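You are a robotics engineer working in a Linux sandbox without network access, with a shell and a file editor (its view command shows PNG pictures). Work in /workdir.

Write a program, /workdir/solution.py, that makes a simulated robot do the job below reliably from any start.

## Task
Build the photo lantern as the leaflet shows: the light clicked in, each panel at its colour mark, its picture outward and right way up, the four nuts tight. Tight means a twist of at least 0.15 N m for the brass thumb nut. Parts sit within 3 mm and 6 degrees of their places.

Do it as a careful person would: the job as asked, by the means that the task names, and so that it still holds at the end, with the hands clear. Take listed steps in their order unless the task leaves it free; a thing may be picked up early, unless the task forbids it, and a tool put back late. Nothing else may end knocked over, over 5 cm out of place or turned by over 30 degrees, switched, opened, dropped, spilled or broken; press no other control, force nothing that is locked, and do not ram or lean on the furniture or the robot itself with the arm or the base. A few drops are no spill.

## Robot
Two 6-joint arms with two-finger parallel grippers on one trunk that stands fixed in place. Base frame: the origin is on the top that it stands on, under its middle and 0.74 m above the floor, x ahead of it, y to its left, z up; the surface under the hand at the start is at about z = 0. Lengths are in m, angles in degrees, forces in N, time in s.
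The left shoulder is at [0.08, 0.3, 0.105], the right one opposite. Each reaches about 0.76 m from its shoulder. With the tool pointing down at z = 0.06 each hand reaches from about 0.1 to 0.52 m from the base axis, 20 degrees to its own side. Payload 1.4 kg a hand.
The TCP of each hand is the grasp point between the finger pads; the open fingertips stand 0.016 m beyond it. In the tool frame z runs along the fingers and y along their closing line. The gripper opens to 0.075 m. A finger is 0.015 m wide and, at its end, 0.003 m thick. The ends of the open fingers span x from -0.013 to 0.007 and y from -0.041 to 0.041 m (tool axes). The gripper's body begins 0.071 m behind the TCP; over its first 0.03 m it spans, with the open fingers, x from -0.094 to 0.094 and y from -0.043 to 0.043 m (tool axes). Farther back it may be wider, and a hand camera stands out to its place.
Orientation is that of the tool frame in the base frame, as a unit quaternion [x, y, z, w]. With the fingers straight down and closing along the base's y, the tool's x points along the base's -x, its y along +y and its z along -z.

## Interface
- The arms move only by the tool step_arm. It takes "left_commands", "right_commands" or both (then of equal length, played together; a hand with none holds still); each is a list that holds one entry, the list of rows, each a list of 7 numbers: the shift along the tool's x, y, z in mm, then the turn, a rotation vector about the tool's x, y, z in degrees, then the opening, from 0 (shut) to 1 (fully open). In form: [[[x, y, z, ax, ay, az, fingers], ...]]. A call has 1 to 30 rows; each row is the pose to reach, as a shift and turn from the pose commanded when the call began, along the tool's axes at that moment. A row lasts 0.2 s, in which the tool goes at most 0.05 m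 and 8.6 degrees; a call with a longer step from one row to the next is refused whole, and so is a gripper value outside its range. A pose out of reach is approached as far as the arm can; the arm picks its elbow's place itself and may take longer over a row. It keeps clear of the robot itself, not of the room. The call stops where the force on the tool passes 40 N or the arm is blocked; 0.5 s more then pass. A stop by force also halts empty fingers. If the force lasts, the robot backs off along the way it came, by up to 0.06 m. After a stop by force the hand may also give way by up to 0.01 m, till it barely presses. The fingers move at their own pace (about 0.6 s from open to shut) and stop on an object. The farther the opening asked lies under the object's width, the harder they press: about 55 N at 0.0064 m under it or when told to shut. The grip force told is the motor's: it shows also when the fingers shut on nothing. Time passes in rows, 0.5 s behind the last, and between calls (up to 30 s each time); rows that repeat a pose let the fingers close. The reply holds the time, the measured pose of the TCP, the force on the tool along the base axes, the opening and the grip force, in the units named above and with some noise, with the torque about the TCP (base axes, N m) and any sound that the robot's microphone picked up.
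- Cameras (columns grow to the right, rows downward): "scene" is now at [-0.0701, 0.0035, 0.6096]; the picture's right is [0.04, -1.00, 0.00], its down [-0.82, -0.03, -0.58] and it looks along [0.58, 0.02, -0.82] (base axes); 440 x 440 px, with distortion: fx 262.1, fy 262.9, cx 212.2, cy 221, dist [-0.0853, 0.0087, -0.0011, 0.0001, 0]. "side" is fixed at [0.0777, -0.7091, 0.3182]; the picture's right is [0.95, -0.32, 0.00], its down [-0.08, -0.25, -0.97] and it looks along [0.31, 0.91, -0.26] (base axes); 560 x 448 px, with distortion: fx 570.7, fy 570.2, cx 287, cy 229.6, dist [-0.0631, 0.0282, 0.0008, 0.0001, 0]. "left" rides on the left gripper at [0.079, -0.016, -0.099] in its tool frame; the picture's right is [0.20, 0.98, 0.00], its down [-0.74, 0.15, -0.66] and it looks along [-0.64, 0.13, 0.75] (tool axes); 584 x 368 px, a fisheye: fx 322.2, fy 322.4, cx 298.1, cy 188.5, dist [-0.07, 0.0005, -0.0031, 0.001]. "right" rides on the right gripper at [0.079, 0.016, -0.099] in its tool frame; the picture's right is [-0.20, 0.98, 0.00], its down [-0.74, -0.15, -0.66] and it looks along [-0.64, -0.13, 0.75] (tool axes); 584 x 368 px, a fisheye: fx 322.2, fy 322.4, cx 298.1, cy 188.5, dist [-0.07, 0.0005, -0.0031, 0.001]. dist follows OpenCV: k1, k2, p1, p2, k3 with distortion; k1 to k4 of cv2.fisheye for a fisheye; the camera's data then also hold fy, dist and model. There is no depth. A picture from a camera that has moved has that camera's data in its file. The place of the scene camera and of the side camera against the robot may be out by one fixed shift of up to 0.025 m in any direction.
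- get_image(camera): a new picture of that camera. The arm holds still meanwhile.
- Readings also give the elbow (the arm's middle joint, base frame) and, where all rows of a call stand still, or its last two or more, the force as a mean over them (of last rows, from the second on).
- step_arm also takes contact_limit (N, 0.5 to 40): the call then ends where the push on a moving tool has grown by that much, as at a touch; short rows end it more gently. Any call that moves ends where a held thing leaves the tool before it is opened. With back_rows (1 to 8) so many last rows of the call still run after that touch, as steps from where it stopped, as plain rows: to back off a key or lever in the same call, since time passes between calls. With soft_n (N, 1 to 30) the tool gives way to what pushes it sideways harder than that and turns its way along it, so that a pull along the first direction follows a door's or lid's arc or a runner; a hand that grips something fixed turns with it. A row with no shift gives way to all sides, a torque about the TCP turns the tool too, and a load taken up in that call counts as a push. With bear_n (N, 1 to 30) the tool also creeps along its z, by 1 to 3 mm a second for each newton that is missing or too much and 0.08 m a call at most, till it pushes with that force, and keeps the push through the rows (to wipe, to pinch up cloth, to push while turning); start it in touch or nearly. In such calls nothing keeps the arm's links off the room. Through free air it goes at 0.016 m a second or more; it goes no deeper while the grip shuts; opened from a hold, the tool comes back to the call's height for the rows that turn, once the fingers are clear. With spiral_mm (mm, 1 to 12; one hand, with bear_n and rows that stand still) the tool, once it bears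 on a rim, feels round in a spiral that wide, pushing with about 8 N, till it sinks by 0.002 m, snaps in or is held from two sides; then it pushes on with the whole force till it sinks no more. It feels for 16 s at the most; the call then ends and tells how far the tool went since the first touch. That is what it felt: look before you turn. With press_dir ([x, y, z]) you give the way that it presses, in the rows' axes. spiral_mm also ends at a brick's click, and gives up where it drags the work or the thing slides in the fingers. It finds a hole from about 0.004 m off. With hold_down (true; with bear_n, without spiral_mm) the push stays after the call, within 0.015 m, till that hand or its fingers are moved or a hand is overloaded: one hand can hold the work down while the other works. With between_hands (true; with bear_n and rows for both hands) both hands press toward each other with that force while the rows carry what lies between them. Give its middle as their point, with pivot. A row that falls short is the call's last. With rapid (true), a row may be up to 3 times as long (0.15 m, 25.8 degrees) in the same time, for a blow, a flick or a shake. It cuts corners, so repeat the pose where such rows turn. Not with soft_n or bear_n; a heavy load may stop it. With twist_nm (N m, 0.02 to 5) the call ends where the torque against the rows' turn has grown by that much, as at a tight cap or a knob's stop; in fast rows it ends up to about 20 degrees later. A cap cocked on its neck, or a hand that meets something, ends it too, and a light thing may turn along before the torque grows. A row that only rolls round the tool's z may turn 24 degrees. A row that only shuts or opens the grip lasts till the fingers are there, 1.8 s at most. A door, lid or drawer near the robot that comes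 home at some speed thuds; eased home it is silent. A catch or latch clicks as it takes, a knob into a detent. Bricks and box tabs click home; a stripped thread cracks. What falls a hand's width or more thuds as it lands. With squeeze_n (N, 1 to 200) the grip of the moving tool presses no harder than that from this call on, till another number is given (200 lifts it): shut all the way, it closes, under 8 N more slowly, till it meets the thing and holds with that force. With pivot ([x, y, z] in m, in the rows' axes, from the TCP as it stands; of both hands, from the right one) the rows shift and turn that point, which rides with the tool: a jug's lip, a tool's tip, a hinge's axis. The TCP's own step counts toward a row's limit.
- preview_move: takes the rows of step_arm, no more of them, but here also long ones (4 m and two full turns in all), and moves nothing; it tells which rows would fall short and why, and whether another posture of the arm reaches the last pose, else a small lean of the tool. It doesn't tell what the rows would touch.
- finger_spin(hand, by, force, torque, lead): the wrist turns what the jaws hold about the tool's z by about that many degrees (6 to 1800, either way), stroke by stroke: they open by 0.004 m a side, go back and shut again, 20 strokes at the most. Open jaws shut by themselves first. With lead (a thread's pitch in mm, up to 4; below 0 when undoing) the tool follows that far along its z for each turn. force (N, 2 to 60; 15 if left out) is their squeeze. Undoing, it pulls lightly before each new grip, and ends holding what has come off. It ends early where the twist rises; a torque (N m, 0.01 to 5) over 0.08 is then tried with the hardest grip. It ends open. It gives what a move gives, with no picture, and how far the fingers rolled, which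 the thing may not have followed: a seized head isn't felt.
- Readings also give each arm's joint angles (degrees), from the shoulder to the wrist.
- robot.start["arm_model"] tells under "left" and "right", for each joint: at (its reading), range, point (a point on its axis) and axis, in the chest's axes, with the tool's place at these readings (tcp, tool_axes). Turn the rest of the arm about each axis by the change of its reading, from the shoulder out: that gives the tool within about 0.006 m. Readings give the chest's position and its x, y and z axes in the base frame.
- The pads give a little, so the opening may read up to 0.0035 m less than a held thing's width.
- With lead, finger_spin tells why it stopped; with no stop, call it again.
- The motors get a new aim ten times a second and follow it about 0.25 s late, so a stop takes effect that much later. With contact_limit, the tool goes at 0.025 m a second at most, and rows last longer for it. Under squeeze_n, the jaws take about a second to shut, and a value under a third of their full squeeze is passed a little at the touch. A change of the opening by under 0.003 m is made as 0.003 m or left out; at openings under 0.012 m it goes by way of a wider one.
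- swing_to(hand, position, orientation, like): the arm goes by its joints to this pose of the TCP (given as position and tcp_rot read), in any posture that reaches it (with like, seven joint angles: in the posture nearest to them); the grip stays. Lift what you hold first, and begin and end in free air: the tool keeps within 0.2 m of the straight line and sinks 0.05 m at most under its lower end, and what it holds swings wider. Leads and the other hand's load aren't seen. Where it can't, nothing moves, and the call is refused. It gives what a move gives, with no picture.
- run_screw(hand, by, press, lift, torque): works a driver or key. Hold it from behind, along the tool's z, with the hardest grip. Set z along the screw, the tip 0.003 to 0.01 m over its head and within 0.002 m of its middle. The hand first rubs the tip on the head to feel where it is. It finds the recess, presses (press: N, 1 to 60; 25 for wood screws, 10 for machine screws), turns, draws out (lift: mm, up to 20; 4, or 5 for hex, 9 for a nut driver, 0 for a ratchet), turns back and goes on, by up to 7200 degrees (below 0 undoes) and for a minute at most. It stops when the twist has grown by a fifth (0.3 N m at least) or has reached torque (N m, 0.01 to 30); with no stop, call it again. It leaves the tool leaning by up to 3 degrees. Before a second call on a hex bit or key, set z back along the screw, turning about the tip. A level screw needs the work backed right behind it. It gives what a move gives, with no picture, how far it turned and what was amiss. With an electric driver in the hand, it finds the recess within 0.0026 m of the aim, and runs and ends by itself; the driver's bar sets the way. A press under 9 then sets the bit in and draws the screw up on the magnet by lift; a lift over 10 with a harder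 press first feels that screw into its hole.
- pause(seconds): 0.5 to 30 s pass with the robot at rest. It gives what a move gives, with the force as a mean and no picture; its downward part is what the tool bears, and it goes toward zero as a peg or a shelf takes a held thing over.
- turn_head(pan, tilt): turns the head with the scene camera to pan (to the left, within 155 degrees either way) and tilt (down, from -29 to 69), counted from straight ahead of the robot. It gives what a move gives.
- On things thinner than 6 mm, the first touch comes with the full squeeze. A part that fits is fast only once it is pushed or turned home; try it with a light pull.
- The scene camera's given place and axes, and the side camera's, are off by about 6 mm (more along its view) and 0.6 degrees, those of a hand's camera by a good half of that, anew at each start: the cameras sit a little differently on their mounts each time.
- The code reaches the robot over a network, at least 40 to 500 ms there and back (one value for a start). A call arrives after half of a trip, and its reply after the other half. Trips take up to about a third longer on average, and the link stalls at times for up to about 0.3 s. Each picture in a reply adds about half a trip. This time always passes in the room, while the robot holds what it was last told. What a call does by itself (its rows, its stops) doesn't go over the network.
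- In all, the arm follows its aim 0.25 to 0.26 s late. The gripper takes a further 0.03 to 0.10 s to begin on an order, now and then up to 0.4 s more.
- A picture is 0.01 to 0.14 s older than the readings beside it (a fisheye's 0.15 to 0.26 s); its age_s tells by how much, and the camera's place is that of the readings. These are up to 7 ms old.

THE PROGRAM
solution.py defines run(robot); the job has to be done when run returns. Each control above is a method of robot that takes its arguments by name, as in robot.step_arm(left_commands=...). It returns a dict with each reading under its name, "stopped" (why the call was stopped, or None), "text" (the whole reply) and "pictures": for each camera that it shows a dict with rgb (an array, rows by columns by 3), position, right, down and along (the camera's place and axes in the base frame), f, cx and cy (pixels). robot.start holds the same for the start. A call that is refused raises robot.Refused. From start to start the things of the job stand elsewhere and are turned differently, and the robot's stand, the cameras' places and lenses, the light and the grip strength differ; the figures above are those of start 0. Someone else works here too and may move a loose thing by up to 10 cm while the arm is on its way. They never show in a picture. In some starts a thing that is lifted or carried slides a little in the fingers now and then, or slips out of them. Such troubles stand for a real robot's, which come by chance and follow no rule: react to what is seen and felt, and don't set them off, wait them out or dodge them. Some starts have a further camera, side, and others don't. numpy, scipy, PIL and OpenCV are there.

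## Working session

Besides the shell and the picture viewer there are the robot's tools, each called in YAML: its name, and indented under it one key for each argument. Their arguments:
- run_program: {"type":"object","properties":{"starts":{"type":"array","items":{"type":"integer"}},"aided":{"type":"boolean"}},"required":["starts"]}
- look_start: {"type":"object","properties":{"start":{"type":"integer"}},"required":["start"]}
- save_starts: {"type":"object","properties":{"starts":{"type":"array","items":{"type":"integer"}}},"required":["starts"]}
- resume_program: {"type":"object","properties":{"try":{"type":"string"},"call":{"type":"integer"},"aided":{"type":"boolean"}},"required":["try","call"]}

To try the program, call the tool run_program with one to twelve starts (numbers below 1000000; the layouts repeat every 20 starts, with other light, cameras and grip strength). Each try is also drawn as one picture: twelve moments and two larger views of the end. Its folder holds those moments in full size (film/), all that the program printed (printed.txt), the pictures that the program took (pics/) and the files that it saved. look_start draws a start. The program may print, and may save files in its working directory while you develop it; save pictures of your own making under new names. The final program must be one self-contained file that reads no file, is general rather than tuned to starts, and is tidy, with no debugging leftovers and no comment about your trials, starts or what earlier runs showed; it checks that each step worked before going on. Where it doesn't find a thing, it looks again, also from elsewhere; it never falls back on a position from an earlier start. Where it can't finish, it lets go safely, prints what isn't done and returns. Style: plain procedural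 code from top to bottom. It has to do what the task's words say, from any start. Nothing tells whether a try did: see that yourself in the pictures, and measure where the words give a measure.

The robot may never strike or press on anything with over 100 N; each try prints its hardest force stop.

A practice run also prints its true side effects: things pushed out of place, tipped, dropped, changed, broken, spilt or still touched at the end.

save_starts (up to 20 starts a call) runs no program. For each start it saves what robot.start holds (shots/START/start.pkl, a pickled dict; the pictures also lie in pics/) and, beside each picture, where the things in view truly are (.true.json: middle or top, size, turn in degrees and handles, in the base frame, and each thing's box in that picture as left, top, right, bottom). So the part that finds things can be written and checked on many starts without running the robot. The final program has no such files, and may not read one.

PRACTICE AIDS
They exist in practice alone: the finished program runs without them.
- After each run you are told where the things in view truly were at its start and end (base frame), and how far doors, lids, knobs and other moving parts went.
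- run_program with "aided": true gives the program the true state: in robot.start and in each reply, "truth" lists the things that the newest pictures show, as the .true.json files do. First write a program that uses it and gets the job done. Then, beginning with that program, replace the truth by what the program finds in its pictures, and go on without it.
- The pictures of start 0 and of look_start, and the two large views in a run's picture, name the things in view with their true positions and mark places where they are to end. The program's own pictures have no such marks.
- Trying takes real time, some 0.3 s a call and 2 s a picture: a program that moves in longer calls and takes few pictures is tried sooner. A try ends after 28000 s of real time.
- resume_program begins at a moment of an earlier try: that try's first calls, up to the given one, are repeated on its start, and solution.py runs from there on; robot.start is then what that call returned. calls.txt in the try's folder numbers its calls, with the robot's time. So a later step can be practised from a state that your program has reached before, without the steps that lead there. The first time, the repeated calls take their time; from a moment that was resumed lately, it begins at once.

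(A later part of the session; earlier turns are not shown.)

```bash
cd /workdir && ls && cat mk.sh && wc -l src/*.py
```

```text
ba1.py
ba2.py
ba3.py
cal4.pkl
dev.py
ed.py
env.py
fake.py
fk.sh
kcal.py
kcal2.py
kcal3.py
kcal4.py
kin.py
lg.py
mk.sh
par.py
pics
replay.py
runs
shots
sm.sh
solution.py
src
src_v1
src_v2
src_v3
src_v4
start0
sv.py
t1.py
t10.py
t11.py
t12.py
t13.py
t14.py
t15.py
t16.py
t17.py
t18.py
t19.py
t2.py
t20.py
t21.py
t22.py
t23.py
t24.py
t25.py
t26.py
t27.py
t28.py
t29.py
t3.py
t30.py
t31.py
t32.py
t33.py
t34.py
t35.py
t36.py
t4.py
t40.py
t41.py
t42.py
t43.py
t44.py
t45.py
t5.py
t50.py
t51.py
t52.py
t53.py
t54.py
t55.py
t6.py
t7.py
t8.py
t9.py
tools_dump.py
tools_dump2.py
tr.py
tru.py
view
vis0.py
#!/bin/bash
# mk.sh file... : dev build
cd /workdir/src; cat head.py geo.py fit.py shapes.py arm.py est.py plan.py find.py seek.py fallen.py hold.py steps.py nuts.py $(ls job.py 2>/dev/null) dbg.py > ../solution.py; cd ..; [ -n "$1" ] && cat "$@" >> solution.py
   188 src/arm.py
    49 src/dbg.py
   260 src/est.py
    27 src/exp1.py
    17 src/exp10.py
    25 src/exp11.py
     3 src/exp12.py
    23 src/exp2.py
    13 src/exp20.py
    26 src/exp21.py
    40 src/exp3.py
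    22 src/exp4.py
    39 src/exp5.py
    18 src/exp6.py
    22 src/exp7.py
    63 src/exp8.py
    16 src/exp9.py
   149 src/fallen.py
   137 src/find.py
   302 src/fit.py
   100 src/geo.py
     7 src/head.py
   353 src/hold.py
   101 src/job.py
    75 src/motion0.py
   138 src/nuts.py
   264 src/plan.py
   234 src/seek.py
   201 src/shapes.py
   207 src/steps.py
  3119 total
```

```bash
cd /workdir && cat src/head.py src/geo.py src/job.py src/dbg.py
```

```text
from contextlib import suppress

import numpy as np
import cv2
from scipy.optimize import linear_sum_assignment
from scipy.spatial import ConvexHull
from scipy.spatial.transform import Rotation
# ---------------------------------------------------------------- poses and cameras

def rot(v):
    """Rotation matrix of a rotation vector in degrees."""
    return cv2.Rodrigues(np.radians(np.asarray(v, float)))[0]


def rvec(R):
    """Rotation vector, in degrees, of a rotation matrix or a pose."""
    R = R[:3, :3]
    twice_sine = np.array([R[2, 1] - R[1, 2], R[0, 2] - R[2, 0], R[1, 0] - R[0, 1]])
    size = np.sqrt(twice_sine @ twice_sine)
    if size < 1e-4 and R.trace() < 0:
        return np.degrees(cv2.Rodrigues(R)[0].ravel())
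    return twice_sine * np.degrees(np.arctan2(size, R.trace() - 1)) / max(size, 1e-15)


def pose(p=(0, 0, 0), R=None):
    T = np.eye(4)
    T[:3, 3] = p
    if R is not None:
        T[:3, :3] = R[:3, :3]
    return T


def inv(T):
    return pose(-T[:3, :3].T @ T[:3, 3], T[:3, :3].T)


def turn(yaw):
    return rot((0, 0, yaw))


def nudge(x):
    """Pose of six numbers: a shift in mm and a rotation vector in degrees."""
    return pose(x[:3], rot(x[3:6]))


def six(T):
    return np.r_[T[:3, 3], rvec(T)]


def carry(T, P):
    return np.asarray(P, float) @ T[:3, :3].T + T[:3, 3]


def unit(v):
    return v / (np.linalg.norm(v, axis=-1, keepdims=True) + 1e-12)


def wrap(angle, period=360.0):
    return (angle + period / 2) % period - period / 2


def heading(way):
    return np.degrees(np.arctan2(way[1], way[0]))


def tilt_of(T):
    return np.degrees(np.arccos(np.clip(T[2, 2], -1, 1)))


def stated_pose(pic):
    axes = np.array([pic["right"], pic["down"], pic["along"]], float).T
    return pose(np.array(pic["position"]) * 1000, Rotation.from_matrix(axes).as_matrix())


def project(pic, X):
    """Pixels of points given in the camera's frame."""
    k = pic["dist"]
    if pic["model"] == "fisheye":
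        r = np.hypot(X[..., 0], X[..., 1]) + 1e-9
        t = np.minimum(np.arctan2(r, X[..., 2]), 1.5)
        t2 = t * t
        s = t * (1 + t2 * (k[0] + t2 * (k[1] + t2 * (k[2] + t2 * k[3])))) / r
        x, y = X[..., 0] * s, X[..., 1] * s
    else:
        z = np.maximum(X[..., 2], 1e-3)
        a, b = X[..., 0] / z, X[..., 1] / z
        r2 = np.minimum(a * a + b * b, 3.0)
        s = 1 + r2 * (k[0] + r2 * (k[1] + r2 * k[4]))
        x = a * s + 2 * k[2] * a * b + k[3] * (r2 + 2 * a * a)
        y = b * s + k[2] * (r2 + 2 * b * b) + 2 * k[3] * a * b
    return np.stack([pic["cx"] + pic["f"] * x, pic["cy"] + pic["fy"] * y], -1)


def rays(pic, uv):
    """Unit rays, in the camera's frame, through pixels."""
    K = np.array([[pic["f"], 0, pic["cx"]], [0, pic["fy"], pic["cy"]], [0, 0, 1.0]])
    undistort = cv2.fisheye.undistortPoints if pic["model"] == "fisheye" else cv2.undistortPoints
    flat = undistort(np.array(uv, float).reshape(-1, 1, 2), K, np.array(pic["dist"], float))[:, 0]
    return unit(np.c_[flat, np.ones(len(flat))])


def sample(image, uv):
    """Image values at an array (rows, columns, 2) of pixels."""
    uv = np.clip(uv, -50, 5000).astype(np.float32)
    return cv2.remap(image, uv[..., 0], uv[..., 1], cv2.INTER_LINEAR, borderMode=cv2.BORDER_REPLICATE)


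# ---------------------------------------------------------------- the job

def regroup(name):
    """After a failure: a part that has left the fingers may be at either end of its way, or else anywhere."""
    if not holder(name):
        return
    try:
        check_hold(name)
        loosen(name, doubt_of(name, SLIDE / 3))
    except Failed:
        log("LOST", name)  #DBG
        spot, thing = place_of(name)[:2, 3], things[name]
        ends = [T for T in (thing["start"], thing.get("goal", thing["start"])) if np.hypot(*(spot - T[:2, 3])) < 15]
        if ends:
            put_loose(name, pose((*spot, ends[0][2, 3]), ends[0]))
        else:
            del things[name]


def place(name, goal, fit, again):
    """Fits a part at its goal, unless it is there already, and checks it."""
    def done():
        seen = sits(name, goal, 3.5 if name in NUTS else 2.0)
        return link["snapped"] if name == "light" else seen

    if not done():
        if again and name not in loose:
            loose.append(name)
        if name in loose and not holder(name):
            locate(name, again)
        fit(name, goal)
        if not done():
            raise Failed("the %s doesn't sit in its place" % name)
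    if name in loose:
        loose.remove(name)


def insist(name, goal, fit):
    """Does a step, and tries again after a failure."""
    tried.clear()
    for attempt in range(6):
        try:
            return tighten(name, goal) if fit is tighten else place(name, goal, fit, attempt > 0)
        except Failed as trouble:
            log("FAILED", trouble)  #DBG
            regroup(name)
            if attempt == 5:
                raise


def leaflet(panels):
    """The steps in their order: the words for each, its part, the part's goal on the base, and how it is done."""
    steps = [("the light", "light", pose((0, 0, LIGHT_SEAT)), fit_light)]
    for n, (k, rod) in enumerate(((1, 3), (2, 0), (0, 2), (3, 1))):
        steps.append(("post %d" % (n + 1), POSTS[k], pose((*RODS[rod], FLOOR)), fit_post))
    for colour in ("blue", "green", "yellow", "red"):
        goal = pose(R=turn(SIDES[colour])) @ pose((45, 0, BASE_TOP))
        steps.append(("the %s panel" % colour, panels.get(colour), goal, fit_panel))
    steps.append(("the roof", "roof", pose((0, 0, POST_TOP)), fit_roof))
    for n, rod in enumerate(RODS[[0, 3, 1, 2]]):
        steps.append(("setting nut %d" % (n + 1), NUTS[n], pose((*rod, ROOF_TOP + 3)), set_nut))
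        steps.append(("tightening nut %d" % (n + 1), NUTS[n], pose((*rod, ROOF_TOP)), tighten))
    return steps


def stand_down():
    """Sets down what is still held, opens the fingers and parks both arms, as far as that can be done."""
    for hand in HANDS:
        for name in load_of(hand):
            for spot in free_spots(name, hand):
                with suppress(Failed):
                    touch_down(name, resting(name, place_of(name)[:3, :3], spot))
                    break
            with suppress(Failed):
                let_go(name, np.full(6, 5.0), 60, 14)
    for hand in HANDS:
        with suppress(Failed):
            set_jaws(hand, max(arms[hand]["jaws"], arms[hand]["gap"] + 10))
            rest(hand)


def run(robot):
    steps = leaflet({})
    try:
        find_kit(robot)
        checkpoint("kit")  #DBG
        loose.extend(["light", "roof", *NUTS])
        steps = leaflet(panels_by_colour())
        steps = dev_steps(steps)  #DBG
        while steps:
            insist(*steps[0][1:])
            checkpoint(steps[0][1].replace(" ", "") + "t" * (steps[0][3] is tighten))  #DBG
            steps.pop(0)
        print("The lantern is built.")
    except Failed as trouble:
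        print("Stopped: %s. Not done: %s." % (trouble, ", ".join(step[0] for step in steps)))
        log("GAVE UP", trouble)  #DBG
    if "base" in things:
        stand_down()


import pickle, os, time
np.set_printoptions(suppress=True, linewidth=220, precision=2)
DBG = {"n": 0, "last": None, "truth": None, "time": 0}
def log(*a):
    with open(DBG.get("logfile", "log.txt"), "a") as f: print(f"[{DBG['n']+DBG.get('first',0)}]", *a, file=f)
def log_reply(hand, reply):
    extra = [l for l in reply["text"].split("\n") if l and not l.startswith(("time", "left_", "right_", "chest", "head", "left joints", "right joints"))]
    if extra: log("   TEXT", extra)
def log_pic(pic):
    pic["n"] = DBG["n"] + DBG.get("first", 0)
def log_sight(name, views, z, L, share, count, good):
    if not DBG.get("mute"): log("   sight", "".join(v[0]["hand"][0] for v in views), name, "ok" if good else "BAD", f"{share:.2f} {count} z2={z@z:.1f}", (L @ z)[:6].round(1))
    for view in views:
        if "hook" in DBG: DBG["hook"](view[0], name, view, z, good)
def truth(word):
    return [o for o in DBG["truth"] or link["robot"].start.get("truth", []) if word in o["name"]]
def nut_truth():
    return [(o['centre'][2], o.get('yaw'), o.get('tilt')) for o in truth('nut') if o['centre'][2] > .09] + [(o['centre'][:2], o['yaw']) for o in truth('lantern base')]
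def log_stroke(hand, n):
    A, r = arms[hand], DBG["last"]
    u = np.linalg.solve(jacobian(hand, A["q"], PAD), (0, 0, 0, 0, 0, 1.0)); lag = A["aim"] - A["sag"] - A["q"]
    log("   stroke", n, "tz", A["torque"][2], "work %.2f" % (lag * STIFFNESS @ u), "lag6 %.2f" % lag[5], "F", A["force"], r[hand + "_gripper_force"], "gap %.1f" % A["gap"], [o.get('yaw') for o in truth('nut') if o['centre'][2] > .09])
def after_tight(*a): pass
def dev_steps(steps): return steps
class Recorder:
    def __init__(s, robot):
        s.r = robot; s.start = robot.start; s.Refused = robot.Refused
        if "hook" not in DBG: pickle.dump(dict(robot.start), open("log.pkl", "wb"))
    def __getattr__(s, k):
        def call(**kw):
            r = getattr(s.r, k)(**kw); DBG["n"] += 1
            if "time" in r: DBG["last"] = r; DBG["time"] = r["time"]
            if r.get("truth"): DBG["truth"] = r["truth"]
            if "hook" not in DBG:
                with open("log.pkl", "ab") as f: pickle.dump((k, kw, r), f)
            return r
        return call
def checkpoint(tag):
    log("CHECKPOINT", tag, "t", DBG["time"], "cpu %.0f" % time.process_time(), time.strftime("%H:%M"))
    if "hook" in DBG: return
    pickle.dump(dict(faces=faces, loose=loose, arms=arms, belief=belief, things=things, link={k: v for k, v in link.items() if k not in ("robot", "reply")}, n=DBG["n"] + DBG.get("first", 0)), open(f"cp_{tag}.pkl", "wb"))
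def restore(robot, path):
    c = pickle.load(open(path, "rb")); arms.update(c["arms"]); belief.update(c["belief"]); things.update(c["things"]); link.update(c["link"]); loose[:] = c.get("loose", []); faces.update(c.get("faces", {})); link["robot"] = robot; DBG["first"] = c["n"]
main = run
def run(robot):
    rec = Recorder(robot); link["robot"] = rec
    try: main(rec); log("FINISHED", DBG["time"])
    except BaseException as e:
        import traceback; log(traceback.format_exc()); print("ENDED", repr(e)[:200])
```

```bash
cd /workdir && cat src/hold.py src/steps.py
```

```text
# ---------------------------------------------------------------- picking up and fitting in

PAD = np.array([-2.0, 0.0, 7.5])
# Heights over an opening: to carry a part there, and to line it up.
CARRY, HOVER = 22.0, 3.5
# How far a part may have slid in the fingers, along the tool's axes, and the base in its frame.
SLIDE = np.array([7.0, 0.3, 7.0, 0.5, 7.0, 0.5])
BASE_PLAY = np.array([0.5, 0.5, 0.03, 0.03, 0.03, 0.4])
GROUND = ("board", "room")
# Bearings of a hand's fingers against that of its arm, the best first.
ASIDE = np.array([0, 20, -20, 40, -40, 60, -60, 80, -80, 100, -100])
# The hands and poses with which the part now in work was gripped; a new attempt prefers others.
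tried = []


def grip(point, yaw, lean):
    """The tool's pose, in a part's frame, with its pads at point."""
    return pose(point, facing(yaw, lean)) @ pose(-PAD)


def ease_at(hand, stops, gap, around, close, least):
    """How easily a hand takes some poses: 1 with ample reach and room. It gives up once that is under least."""
    score, joints = 1.0, []
    for T in stops:
        q, margin = reach(hand, T)
        joints.append(q)
        score = min(score, margin / 5)
        if score <= least:
            return score
    for q in joints:
        score = min(score, clearance(hand, q, gap, around, close, False) / 9)
        if score <= least:
            break
    return score


def choose_grip(name, options, fall, close, least=0.25):
    """The first of the options (hand, grip, goal) with reach, room and a view at both ends, or else the best."""
    start, around, kind = place_of(name), fixtures(), KINDS[kind_of(name)]
    gap = kind["width"] + min(kind["spare"], 12)
    best = (least, None)
    for hand, G, goal in options:
        stops = [start @ G, lifted(start @ G, kind["rise"]), goal @ G, lifted(goal @ G, fall),
                 lifted(goal @ G, fall / 2), lifted(start @ G, kind["rise"] / 2)]
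        score = ease_at(hand, stops, gap, around, (name, *close), best[0])
        if score > best[0]:
            score = min(score, 0.3 + len(in_view(hand, reach(hand, stops[1])[0], name)) / 50)
            score *= 0.6 ** sum(hand == used and np.abs(difference(stops[0], T)).max() < 14 for used, T in tried)
        if score > best[0]:
            best = (score, (hand, G, goal))
            if score >= 1:
                break
    if best[1] is None:
        raise Failed("no way was found to hold the %s" % name)
    tried.append((best[1][0], start @ best[1][1]))
    log("grip", name, best[0], best[1][0], "fingers", (start @ best[1][1])[:3, 2], best[1][1][:3, 3])  #DBG
    return best[1]


def take_hold(hand, name, point):
    """Notes a thing as held at its point: the pads centre it and square it to themselves."""
    flat = KINDS[kind_of(name)]["flat"]
    things[name].update(start=place_of(name), width=arms[hand]["gap"])
    X = inv(tool(hand)) @ place_of(name)
    across = X[1, :3]
    if flat:
        k = np.abs(across).argmax()
        squared = np.eye(3)[k] * np.sign(across[k])
    else:
        squared = unit(across * (1, 1, 0))
    R = X[:3, :3] @ rot(np.degrees(np.cross(squared, across)))
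    log("   held at", carry(X, point), "gap", arms[hand]["gap"], np.degrees(np.cross(squared, across)))  #DBG
    T = pose(carry(X, point) * (1, 0, 1), R) @ pose(-np.array(point))
    put(name, T, along_axes(T, (1.5, 0.25, 1.5, 0.4, 1.5, 0.4 if flat else 1.5)), hand, middle=point)


def pick(hand, name, G):
    """Grips and lifts a thing, looking at it from above and again between the fingers."""
    kind = KINDS[kind_of(name)]
    width, rise, narrow, doubt = kind["width"], kind["rise"], kind["width"] + kind["spare"], doubt_of(name, kind["doubt"])
    rest(other(hand), 40 * (place_of(name)[1, 3] * SIDE_OF[hand] < 0))
    above = need(hand, lifted(place_of(name) @ G, rise), reach(hand, place_of(name) @ G)[0])
    around = obstacles(hand)
    wide = [gap for gap in (OPEN, (OPEN + narrow) / 2) if clearance(hand, above, gap, around, [name]) > 10]
    travel(hand, above, (wide + [narrow])[0])
    loosen(name, doubt)
    if not observe([hand], name, doubt=doubt * 9):
        raise Failed("the %s wasn't where it had been" % name)
    for tolerance in (2.4, 3.2, 4.0):
        glide(hand, lifted(place_of(name) @ G, rise), jaws=narrow)
        glide(hand, lifted(place_of(name) @ G, rise * 0.45), 7)
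        learn_sag(hand, 0.7)
        glide(hand, place_of(name) @ G, 5)
        learn_sag(hand, 0.3)
        loosen(name, doubt / 9)
        if sight([look(hand)], name, doubt * 4) == 0:
            break
        log("   arrived", difference(place_of(name) @ G, tool(hand)))  #DBG
        if np.linalg.norm(difference(place_of(name) @ G, tool(hand))[:3]) < tolerance:
            set_jaws(hand, 0)
            if max(width - 4.5, 0.4) < arms[hand]["gap"] < width + 1.5:
                take_hold(hand, name, carry(G, PAD))
                draw_off(hand, 28)
                return check_hold(name)
            log("   bad gap", arms[hand]["gap"])  #DBG
            set_jaws(hand, narrow)
            break
    draw_off(hand, rise)
    raise Failed("the %s wasn't gripped" % name)


def holding(name, T):
    """The tool's pose that puts the held thing at T."""
    return T @ inv(in_holder(name))


def check_hold(name):
    gap, width = arms[holder(name)]["gap"], things[name]["width"]
    if gap < max(width - 3, width / 2):
        raise Failed("the %s left the fingers" % name)


def measure_held(name, others=()):
    """Looks with both cameras at how the held thing lies in the fingers, and at the things it is to meet."""
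    hand = holder(name)
    check_hold(name)
    loosen(name, doubt_of(name, SLIDE / 7))
    if not observe((hand, other(hand)), name, *others, doubt=doubt_of(name, SLIDE)):
        raise Failed("the %s isn't seen in the fingers" % name)


def bring(name, goal, height, others, later=()):
    """Takes the held thing to a height over its goal, and has the other hand watch it there."""
    hand = holder(name)
    if np.linalg.norm(off_goal(name, goal)[:2]) < 12:
        glide(hand, holding(name, lifted(goal, height + CARRY)), 7)
    else:
        travel(hand, holding(name, lifted(goal, height + CARRY)))
    check_hold(name)
    later = [*later, *(need(hand, holding(name, lifted(goal, z))) for z in (height / 2, 0))]
    go_and_watch(other(hand), goal[:3, 3] + (0, 0, height + 10), [name, *others], later)
    measure_held(name, [thing for thing in others if thing != "base"])


def ramp_to(hand, q, gain):
    """Comes down to q the same way each time, so that friction leaves the same lag, and learns that lag."""
    arm = arms[hand]
    rise = jacobian(hand, q)[2]
    ways = np.where(np.abs(rise) > 0.4, np.sign(rise), 1)
    aim = q + arm["sag"] - ways * FRICTION
    aims = [aim + ways * (0.8, 1, 1, 0.9, 0.9, 0.9) * k for k in (1, 1, 1, 0.75, 0.5, 0.25, 0, 0, 0)]
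    arm["goal"] = q
    play(hand, in_rows(hand, arm["aim"], np.clip(aims, arm["limits"][:, 0] + 0.2, arm["limits"][:, 1] - 0.2)))
    arm["sag"] += gain * np.clip(q - arm["q"], -0.8, 0.8)


def off_goal(name, T, point=(0, 0, 0)):
    return carry(place_of(name), point) - carry(T, point)


def depth_in(name, T, point=(0, 0, 0)):
    """How far a point of the held thing is down in the opening at T; 0 if it is beside it."""
    off = off_goal(name, T, point)
    log("   depth", off, arms[holder(name)]["force"])  #DBG
    return -off[2] if np.hypot(off[0], off[1]) < 4 else 0.0


def sink(name, goal, points, tolerance, depth, others=()):
    """Brings points of the held thing just over their places at goal(), and lowers it by the shoulder alone.

    The other joints stay stuck where they are, so the thing comes down where it was measured.
    Returns how far it went in."""
    hand = holder(name)
    arm = arms[hand]
    points = np.array(points, float)
    shoulder = np.eye(6)[1]
    for n in range(18):
        q = need(hand, holding(name, goal()))
        shoulder_up = shoulder / jacobian(hand, q, carry(in_holder(name), points[0]))[2, 1]
        ramp_to(hand, q + shoulder_up * (HOVER + 2 * (n < 2)), max(0.8 / (1 + 0.4 * n), 0.25))
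        if n == 1:
            measure_held(name, others)
        down = tool_at(hand, arm["q"] + shoulder * (q - arm["q"])) @ in_holder(name)
        miss = (carry(down, points) - carry(goal(), points)) @ goal()[:3, :2]
        log("   home", n, miss.ravel(), "z", off_goal(name, goal(), points[0])[2].round(1))  #DBG
        if n > 1 and (np.abs(miss) < np.array(tolerance) * (1 + n / 16)).all():
            break
    way = shoulder_up * (off_goal(name, goal(), points[0])[2] + depth)
    arm["goal"] = arm["q"] - way
    play(hand, [arm["aim"] - way * k for k in (0.2, 0.4, 0.6, 0.8, 1, 1)])
    return depth_in(name, goal(), points[0])


def wiggle(name, T, size, spin, pivot=(0, 0, 0)):
    """Circles the held thing's aim round T, so that it can fall into a hole that it stands on."""
    hand = holder(name)
    path = [arms[hand]["goal"]]
    for k in range(25):
        r, a = min(1, (k + 1) / 8, (24 - k) / 5), k * np.pi / 4
        shake = pose(r * np.multiply(size, (np.cos(a), np.sin(a), 0)), turn(r * spin * np.sin(0.7 * a)))
        path.append(need(hand, holding(name, T @ pose(pivot) @ shake @ pose(-np.array(pivot))), path[-1]))
    follow(hand, path[1:])
    loosen("base", BASE_PLAY)


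def enter(name, goal, points, tolerance, depth, enough, others=()):
    """Sinks the held thing into the opening at goal(), feeling round for it after a miss."""
    for attempt in range(5):
        if sink(name, goal, points, tolerance, depth, others) > enough:
            return
        wiggle(name, lifted(goal(), -depth), 2.5 + attempt / 2, 1.5)
        if depth_in(name, goal(), points[0]) > enough:
            return
        glide(holder(name), holding(name, lifted(goal(), 9)))
    raise Failed("the %s didn't go in" % name)


def lower(name, T):
    """Lowers a held thing, which is guided, to T; wiggles it where it hangs."""
    hand = holder(name)
    stuck = 0
    while off_goal(name, T)[2] > 1.2 + 2.5 * stuck:
        if stuck == 4:
            raise Failed("the %s stuck on its way down" % name)
        level = max(off_goal(name, T)[2] - (18 if stuck else 32), 0)
        glide(hand, holding(name, lifted(T, level - 2.5)), 7)
        if off_goal(name, T)[2] - level > (3 if level else 1.2):
            stuck += 1
            wiggle(name, lifted(T, max(off_goal(name, T)[2] - 6, -3)), 1 + stuck / 2, 1.0 + stuck)
        log("   lower", level, difference(place_of(name), T), arms[hand]["force"], stuck)  #DBG


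def press(hand, tip, force, rows=6):
    """Leans the joints' aims off their places so that a point of the tool pushes straight down with force."""
    arm = arms[hand]
    torques = np.degrees(jacobian(hand, arm["q"], tip)[2]) * -force / 1000
    aim = np.clip(arm["q"] + arm["sag"] + torques / STIFFNESS, arm["limits"][:, 0] + 0.2, arm["limits"][:, 1] - 0.2)
    arm["goal"] = arm["q"].copy()
    play(hand, in_rows(hand, arm["aim"], np.linspace(arm["aim"], aim, rows + 1)[1:]))


def ease(hand):
    """Takes the aims back to where the joints are, so that the hand pushes on nothing."""
    arm = arms[hand]
    arm["goal"] = arm["q"].copy()
    play(hand, in_rows(hand, arm["aim"], np.linspace(arm["aim"], arm["q"] + arm["sag"], 4)[1:]))


def resting(name, R, spot):
    """The pose, with the axes R, in which a part touches the ground at spot."""
    shape = things[name]["shape"]
    return pose(spot - (*(R @ shape["centre"])[:2], (shape["points"] @ R[2]).min()), R)


def touch_down(name, goal):
    """Takes the held part to its goal on the mat, going on downward till it must have touched."""
    hand = holder(name)
    travel(hand, holding(name, lifted(goal, 25)))
    check_hold(name)
    observe([hand], name, doubt=doubt_of(name, SLIDE))
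    glide(hand, holding(name, lifted(goal, 7)), 6)
    learn_sag(hand, 1.0)
    glide(hand, holding(name, lifted(goal, -4)), 2.5)
    log("   touch down", difference(place_of(name), goal), arms[hand]["force"])  #DBG


def let_go(name, sigma, rise, spare=10.0):
    """Opens the fingers a little and draws them off upward."""
    hand = holder(name)
    ease(hand)
    put(name, place_of(name), sigma)
    loosen("base", BASE_PLAY)
    set_jaws(hand, things[name]["width"] + spare)
    draw_off(hand, rise)


def free_spots(name, hand):
    """The places on the mat, on a hand's own side, with the most room round them."""
    around = all_but(fixtures(), name, "board", *BOUNDS)
    size = things[name]["shape"]["radius"]
    spots = [np.array([x, y * SIDE_OF[hand], MAT_TOP]) for x in (-55, -25, -80) for y in (185, 150, 220, 255, 285)]
    room = [min(65, *(distance(carry(inv(T), [spot + (0, 0, 10)]), shape) - size for shape, T in around))
            for spot in spots]
    return [spots[k] for k in np.argsort(-np.array(room), kind="stable")[:3] if room[k] > 12 - size / 5]


def tipping_grips(name, end, change):
    """Ways to take a part by its middle and set it on a free spot with one end (1 or -1) tipped upward by change.

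    A hand leans farthest both ways when it faces well aside of its arm, so that is how the part is set down."""
    start, kind = place_of(name), KINDS[kind_of(name)]
    options = []
    for hand in nearest_hands(start[:3, 3]):
        ahead = bearing(hand, start[:3, 3])
        if 25 < tilt_of(start) < 155:
            yaws = [(heading(way * end * start[:3, 2]), way) for way in (-1, 1)]
        else:
            yaws = heading(start[:3, 0]) + np.arange(4) * 90 if kind["flat"] else ahead + ASIDE
            yaws = [(yaw, way) for yaw in yaws for way in ((-1, 1) if change else (1,))]
        for spot in free_spots(name, hand):
            for yaw, way in yaws:
                for last in ([8 + way * 44] if change else (22, 10, 32, 0, -12, 42)):
                    first, point = last - way * change, np.array([0, 0, kind["grip"]])
                    R = start[:3, :3].T @ facing(yaw, first)
                    for lean in (first, last):
                        up = R @ facing(0, lean)[2]
                        point += up * max(13.3 + lean / 40 - point @ up + (kind["shape"]["points"] @ up).min(), 0)
                    options += [(hand, pose(point, R) @ pose(-PAD),
                                 resting(name, facing(bearing(hand, spot) + off, last) @ R.T, spot))
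                                for off in (65, -65, 80, -80) + (30, -30) * (not change)]
    return options


def set_aside(name):
    """Tips a part upward by up to a quarter turn, or else lays it where it can be taken better."""
    tilt = tilt_of(place_of(name))
    if name in POSTS:
        changes = [(1, tilt - 6)] + [(-1, 174 - tilt)] * (tilt > 86)
    else:
        changes = [(1, tilt - 90 * (tilt > 135) - short) for short in (6, 14)]
    try:
        options = [option for change in changes if tilt > 25 for option in tipping_grips(name, *change)]
        hand, G, goal = choose_grip(name, options, 25, GROUND, 0.65)
    except Failed:
        hand, G, goal = choose_grip(name, tipping_grips(name, 1, 0), 25, GROUND)
    pick(hand, name, G)
    touch_down(name, goal)
    let_go(name, (2, 2, 1, 1, 1, 1), KINDS[kind_of(name)]["rise"] + 25 * (name in POSTS), 14)
    middle = carry(place_of(name), things[name]["shape"]["centre"])
    yaw = heading(place_of(name)[:3, 2 if 25 < tilt_of(goal) < 155 else 0])
    if not inspect(name, ways_to_lie(kind_of(name), *middle[:2], yaw)):
        raise Failed("the %s isn't where it was set down" % name)


def take(name, grips_for, fall, close):
    """Picks a part up, unless it is held, with one of the grips (hand, grip, goal) for the way it stands.

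    One that has fallen over or stands out of reach is first set aside."""
    for attempt in range(6):
        if holder(name):
            return
        start = place_of(name)
        try:
            least = 0.7 if name in NUTS and not attempt else 0.25
            hand, G, goal = choose_grip(name, grips_for(start) if tilt_of(start) < 25 else [], fall, close, least)
        except Failed:
            set_aside(name)
            continue
        things[name]["goal"] = goal
        return pick(hand, name, G)
    raise Failed("the %s couldn't be stood upright" % name)


# ---------------------------------------------------------------- the steps of the leaflet

def on_base(T, height=0.0):
    return place_of("base") @ lifted(T, height)


def back_off(name, T):
    """Lifts the held thing clear after a miss, which may have shifted the base."""
    glide(holder(name), holding(name, lifted(T, 9)))
    loosen("base", BASE_PLAY)


def sits(name, goal, play=2.0):
    """Whether a part that was left at its goal is seen there, with both cameras or from other places."""
    if name not in things or holder(name) or np.hypot(*off_goal(name, on_base(goal))[:2]) > 6:
        return False
    middle = things[name]["shape"]["centre"]
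    for hand in (None, *nearest_hands(goal[:3, 3])):
        put(name, on_base(goal), KINDS[kind_of(name)]["seat"], middle=middle)
        if hand:
            rest(other(hand))
            go_and_watch(hand, carry(on_base(goal), 1.7 * middle), [name])
        seen = observe([hand] if hand else HANDS, name, doubt=doubt_of(name, (0.1, 0.1, 8, 0.2, 0.2, 0.2)))
        off = difference(place_of(name), on_base(goal))
        log("PLACED", name, seen, off)  #DBG
        if seen and np.abs(off[:2]).max() < 2.5 and -play - 1 < off[2] < play and np.abs(off[3:5]).max() < 4:
            return True
    return False


def fit_light(name, goal):
    def grips_for(start):
        return [(hand, inv(pose(R=start)) @ grip((0, 0, 15.5), yaw, lean), pose((0, 0, BASE_TOP), turn(end - yaw) @ start[:3, :3]))
                for lean in (15, 22, 30, 38) for hand in nearest_hands(start[:3, 3]) for end in range(-180, 180, 15)
                for yaw in bearing(hand, start[:3, 3]) + np.array([0, -40, 40])
                if abs(wrap(end - bearing(hand, (0, 0)))) < 80]

    take(name, grips_for, 115, ("board", "base"))
    hand, goal = holder(name), things[name]["goal"]
    travel(hand, holding(name, on_base(goal, 115)))
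    check_hold(name)
    sight([look(hand)], name, doubt_of(name, SLIDE))
    glide(hand, holding(name, on_base(goal, CARRY)))
    go_and_watch(other(hand), (0, 0, 45), [name, "base"])
    measure_held(name)
    enter(name, lambda: on_base(goal, RING_TOP - BASE_TOP), [(0, 0, 0)], (0.5, 0.5), 5, 0.9)
    let_go(name, (1, 1, 1, 1, 1, 0.1), 22, 7)
    log("light", difference(place_of("light"), on_base(goal)))  #DBG
    click_light(hand, pose(on_base(goal, 25.5)[:3, 3], tool(hand)))


def click_light(hand, top):
    """Presses the top of the light with the shut fingers until it clicks."""
    tip = np.array([0, 0, FINGER_PROFILE[0, 0]])
    top = top @ pose(-tip)
    for _ in range(3):
        glide(hand, lifted(top, 14), jaws=6)
        learn_sag(hand)
        glide(hand, lifted(top, -3), 4)
        for force in (12, 19, 25, 30, 34):
            if link["snapped"] or np.linalg.norm(difference(tool(hand), top)[:3]) > 3 + force / 2:
                break
            try:
                press(hand, tip, force, 3)
            except Failed:
                break
            log("   press", force, difference(tool(hand), top), arms[hand]["force"])  #DBG
        ease(hand)
        if link["snapped"]:
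            break
    glide(hand, lifted(top, 30), 8)
    draw_off(hand, 70, 40)
    loosen("base", BASE_PLAY)
    if not link["snapped"]:
        raise Failed("the light didn't click in")


def fit_post(name, goal):
    entry = ROD_TOP - FLOOR
    take(name, lambda start: [(hand, grip((0, 0, height), yaw, lean), goal @ pose(R=turn(end - yaw)))
                              for lean in (22, 28, 34, 40, 46) for height in (64, 54) for hand in HANDS
                              for yaw in (0, -90, 90, 180) for end in (0, -90, 90)], entry + CARRY, ("base",))
    goal = things[name]["goal"]
    bring(name, on_base(goal), entry, ["base"])
    enter(name, lambda: on_base(goal, entry), [(0, 0, 0)], (0.7, 0.7), 8, 3.5)
    lower(name, on_base(goal))
    let_go(name, (0.6, 0.6, 2, 0.3, 0.3, 1.5), 75)


def slots_for(goal):
    """The two posts at a panel's goal, and the panel's pose with its foot level in the mouths of their slots."""
    posts, mouths = [], []
    for y in (-45, 45):
        rod = carry(on_base(goal), (0, y, 0))
        posts.append(min(POSTS, key=lambda post: np.linalg.norm(place_of(post)[:3, 3] - rod)))
        T = place_of(posts[-1])
        inward = np.round(T[:3, :3].T @ on_base(goal)[:3, 1] * -np.sign(y))
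        mouths.append(carry(T, inward * 8 + (0, 0, POST_HEIGHT)))
    along = mouths[1] - mouths[0]
    return posts, pose((mouths[0] + mouths[1]) / 2, turn(np.degrees(np.arctan2(-along[0], along[1]))))


def stand_and_regrip(name, G):
    """Stands the held panel on the mat between the loosened fingers, and takes it again with the grip G."""
    hand = holder(name)
    around, grips = fixtures(), (inv(in_holder(name)), G)
    spots = [np.array([x, y * SIDE_OF[hand], MAT_TOP]) for y in (125, 165, 205, 245, 285, 95) for x in (-30, -65, 0, 60)]
    best = (0.25, None)
    for spot in spots:
        for off in (0, 30, -30, 60, -60):
            T = pose(spot, turn(bearing(hand, spot) + off - heading(G[:3, 2])))
            edge = carry(T, [(0, y, 6) for y in range(-38, 39, 4)])
            room = min(distance(carry(inv(place), edge), shape) + 20 * (key in ("board", "room"))
                       for key, (shape, place) in around.items())
            if room > 20 and best[0] < 1:
                stops = [lifted(T, height) @ each for height in (0, 30) for each in grips]
                best = max(best, (ease_at(hand, stops, 8, around, (), best[0]), T), key=lambda pair: pair[0])
    if best[1] is None:
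        raise Failed("no place was found to stand the %s" % name)
    log("stand", best[0], six(best[1]))  #DBG
    touch_down(name, best[1])
    ease(hand)
    put(name, place_of(name), (1, 1, 1, 1, 1, 1))
    set_jaws(hand, 8)
    glide(hand, place_of(name) @ G, 2)
    learn_sag(hand)
    set_jaws(hand, 0)
    if arms[hand]["gap"] < 0.8:
        raise Failed("the %s fell over" % name)
    take_hold(hand, name, carry(G, PAD))
    loosen(name, doubt_of(name, SLIDE / 3))
    draw_off(hand, 28)


def take_panel(name, goal, fall, posts):
    """Takes a panel from its stand; where no one grip suits both the stand and the slots, it is changed on the way."""
    grips = [(hand, grip((0, 0, PANEL_HEIGHT - depth), yaw, first), grip((0, 0, PANEL_HEIGHT - depth), yaw, last))
             for first, last in [(lean, lean) for lean in (24, 30, 36, 42, 48)]
             + [(first, last) for first in (28, 20, 10) for last in (38, 44, 50, 55)]
             for depth in (16, 24) for hand in HANDS[::-1] for yaw in (90, -90)]
    options = [(hand, G, goal @ later @ inv(G)) for hand, G, later in grips]
    hand, G, end = choose_grip(name, options, fall, ("base", *posts))
    pick(hand, name, G)
    if not np.allclose(end, goal):
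        stand_and_regrip(name, inv(goal) @ end @ G)


def fit_panel(name, goal):
    """One corner goes into its slot first, well short of the slot's back; pushed there, it lets the other in."""
    things[name]["goal"] = goal
    entry = POST_TOP - BASE_TOP
    posts = slots_for(goal)[0]
    if not holder(name):
        take_panel(name, goal, entry + CARRY, posts)
    hand = holder(name)
    bring(name, on_base(goal), entry, posts)
    near = -np.sign(in_holder(name)[2, 1])
    corner = np.array([0, near * 38.4, 0])

    def tilted(inward, height, tilt):
        return slots_for(goal)[1] @ pose(corner + (0, -near * inward, height), rot((-near * tilt, 0, 0))) @ pose(-corner)

    for attempt in range(5):
        depth = sink(name, lambda: tilted(1.3, 0, 4.5), [corner, -corner], [(0.3, 0.9), (0.6, 9)], 4.5, posts)
        if depth < 2.5 and attempt:
            wiggle(name, tilted(1.3, -4.5, 4.5), (2.5, 0.5, 0), 0)
            depth = -off_goal(name, tilted(1.3, 0, 4.5), corner)[2]
        if depth > 2.5:
            glide(hand, holding(name, tilted(-1.5, -5, 4.5)), 1)
            log("   pushed", difference(place_of(name), tilted(0, -5, 4.5)), arms[hand]["force"])  #DBG
            follow(hand, [need(hand, holding(name, tilted(-1.5, -5 - k * 0.5, 4.5 - k * 0.5))) for k in range(1, 10)])
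            for spin in (0, 2, 3.5):
                if spin:
                    wiggle(name, tilted(-1.5, -7, 0), (0.5, 1, 0), spin, corner)
                depth = -off_goal(name, tilted(0, 0, 0), -corner)[2]
                log("   second", spin, depth, difference(place_of(name), tilted(0, 0, 0)), arms[hand]["force"])  #DBG
                if depth > 5:
                    break
            if depth > 5:
                break
        back_off(name, tilted(1.3, 0, 4.5))
        for post in posts:
            loosen(post, (0.5, 0.5, 0, 0.3, 0.3, 1.5))
    else:
        raise Failed("the %s didn't go into its slots" % name)
    measure_held(name, posts)
    lower(name, on_base(goal))
    let_go(name, (0.6, 0.6, 2, 0.3, 0.3, 1.5), 50)
    for post in posts:
        loosen(post, (0.5, 0.5, 0, 0.3, 0.3, 1.5))


def fit_roof(name, goal):
    entry = ROD_TOP - POST_TOP
    take(name, lambda start: [(hand, grip((0, 0, 29), yaw, lean), goal @ pose(R=turn(end)))
                              for lean in (18, 26, 34) for hand in HANDS
                              for yaw in bearing(hand, start[:3, 3]) + ASIDE[:7] - rvec(start)[2]
                              for end in (0, 90, 180, 270) if abs(wrap(end + yaw - bearing(hand, (0, 0)))) < 50],
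         entry + CARRY, ("base",))
    goal = things[name]["goal"]
    bring(name, on_base(goal), entry, ["base"])
    enter(name, lambda: on_base(goal, entry), np.c_[RODS, np.zeros(4)], (0.9, 0.9), 9, 5)
    lower(name, on_base(goal))
    let_go(name, (0.6, 0.6, 2, 0.3, 0.3, 1.5), 35)
    things["base"]["shape"] = base_shape(roofed=True)
```

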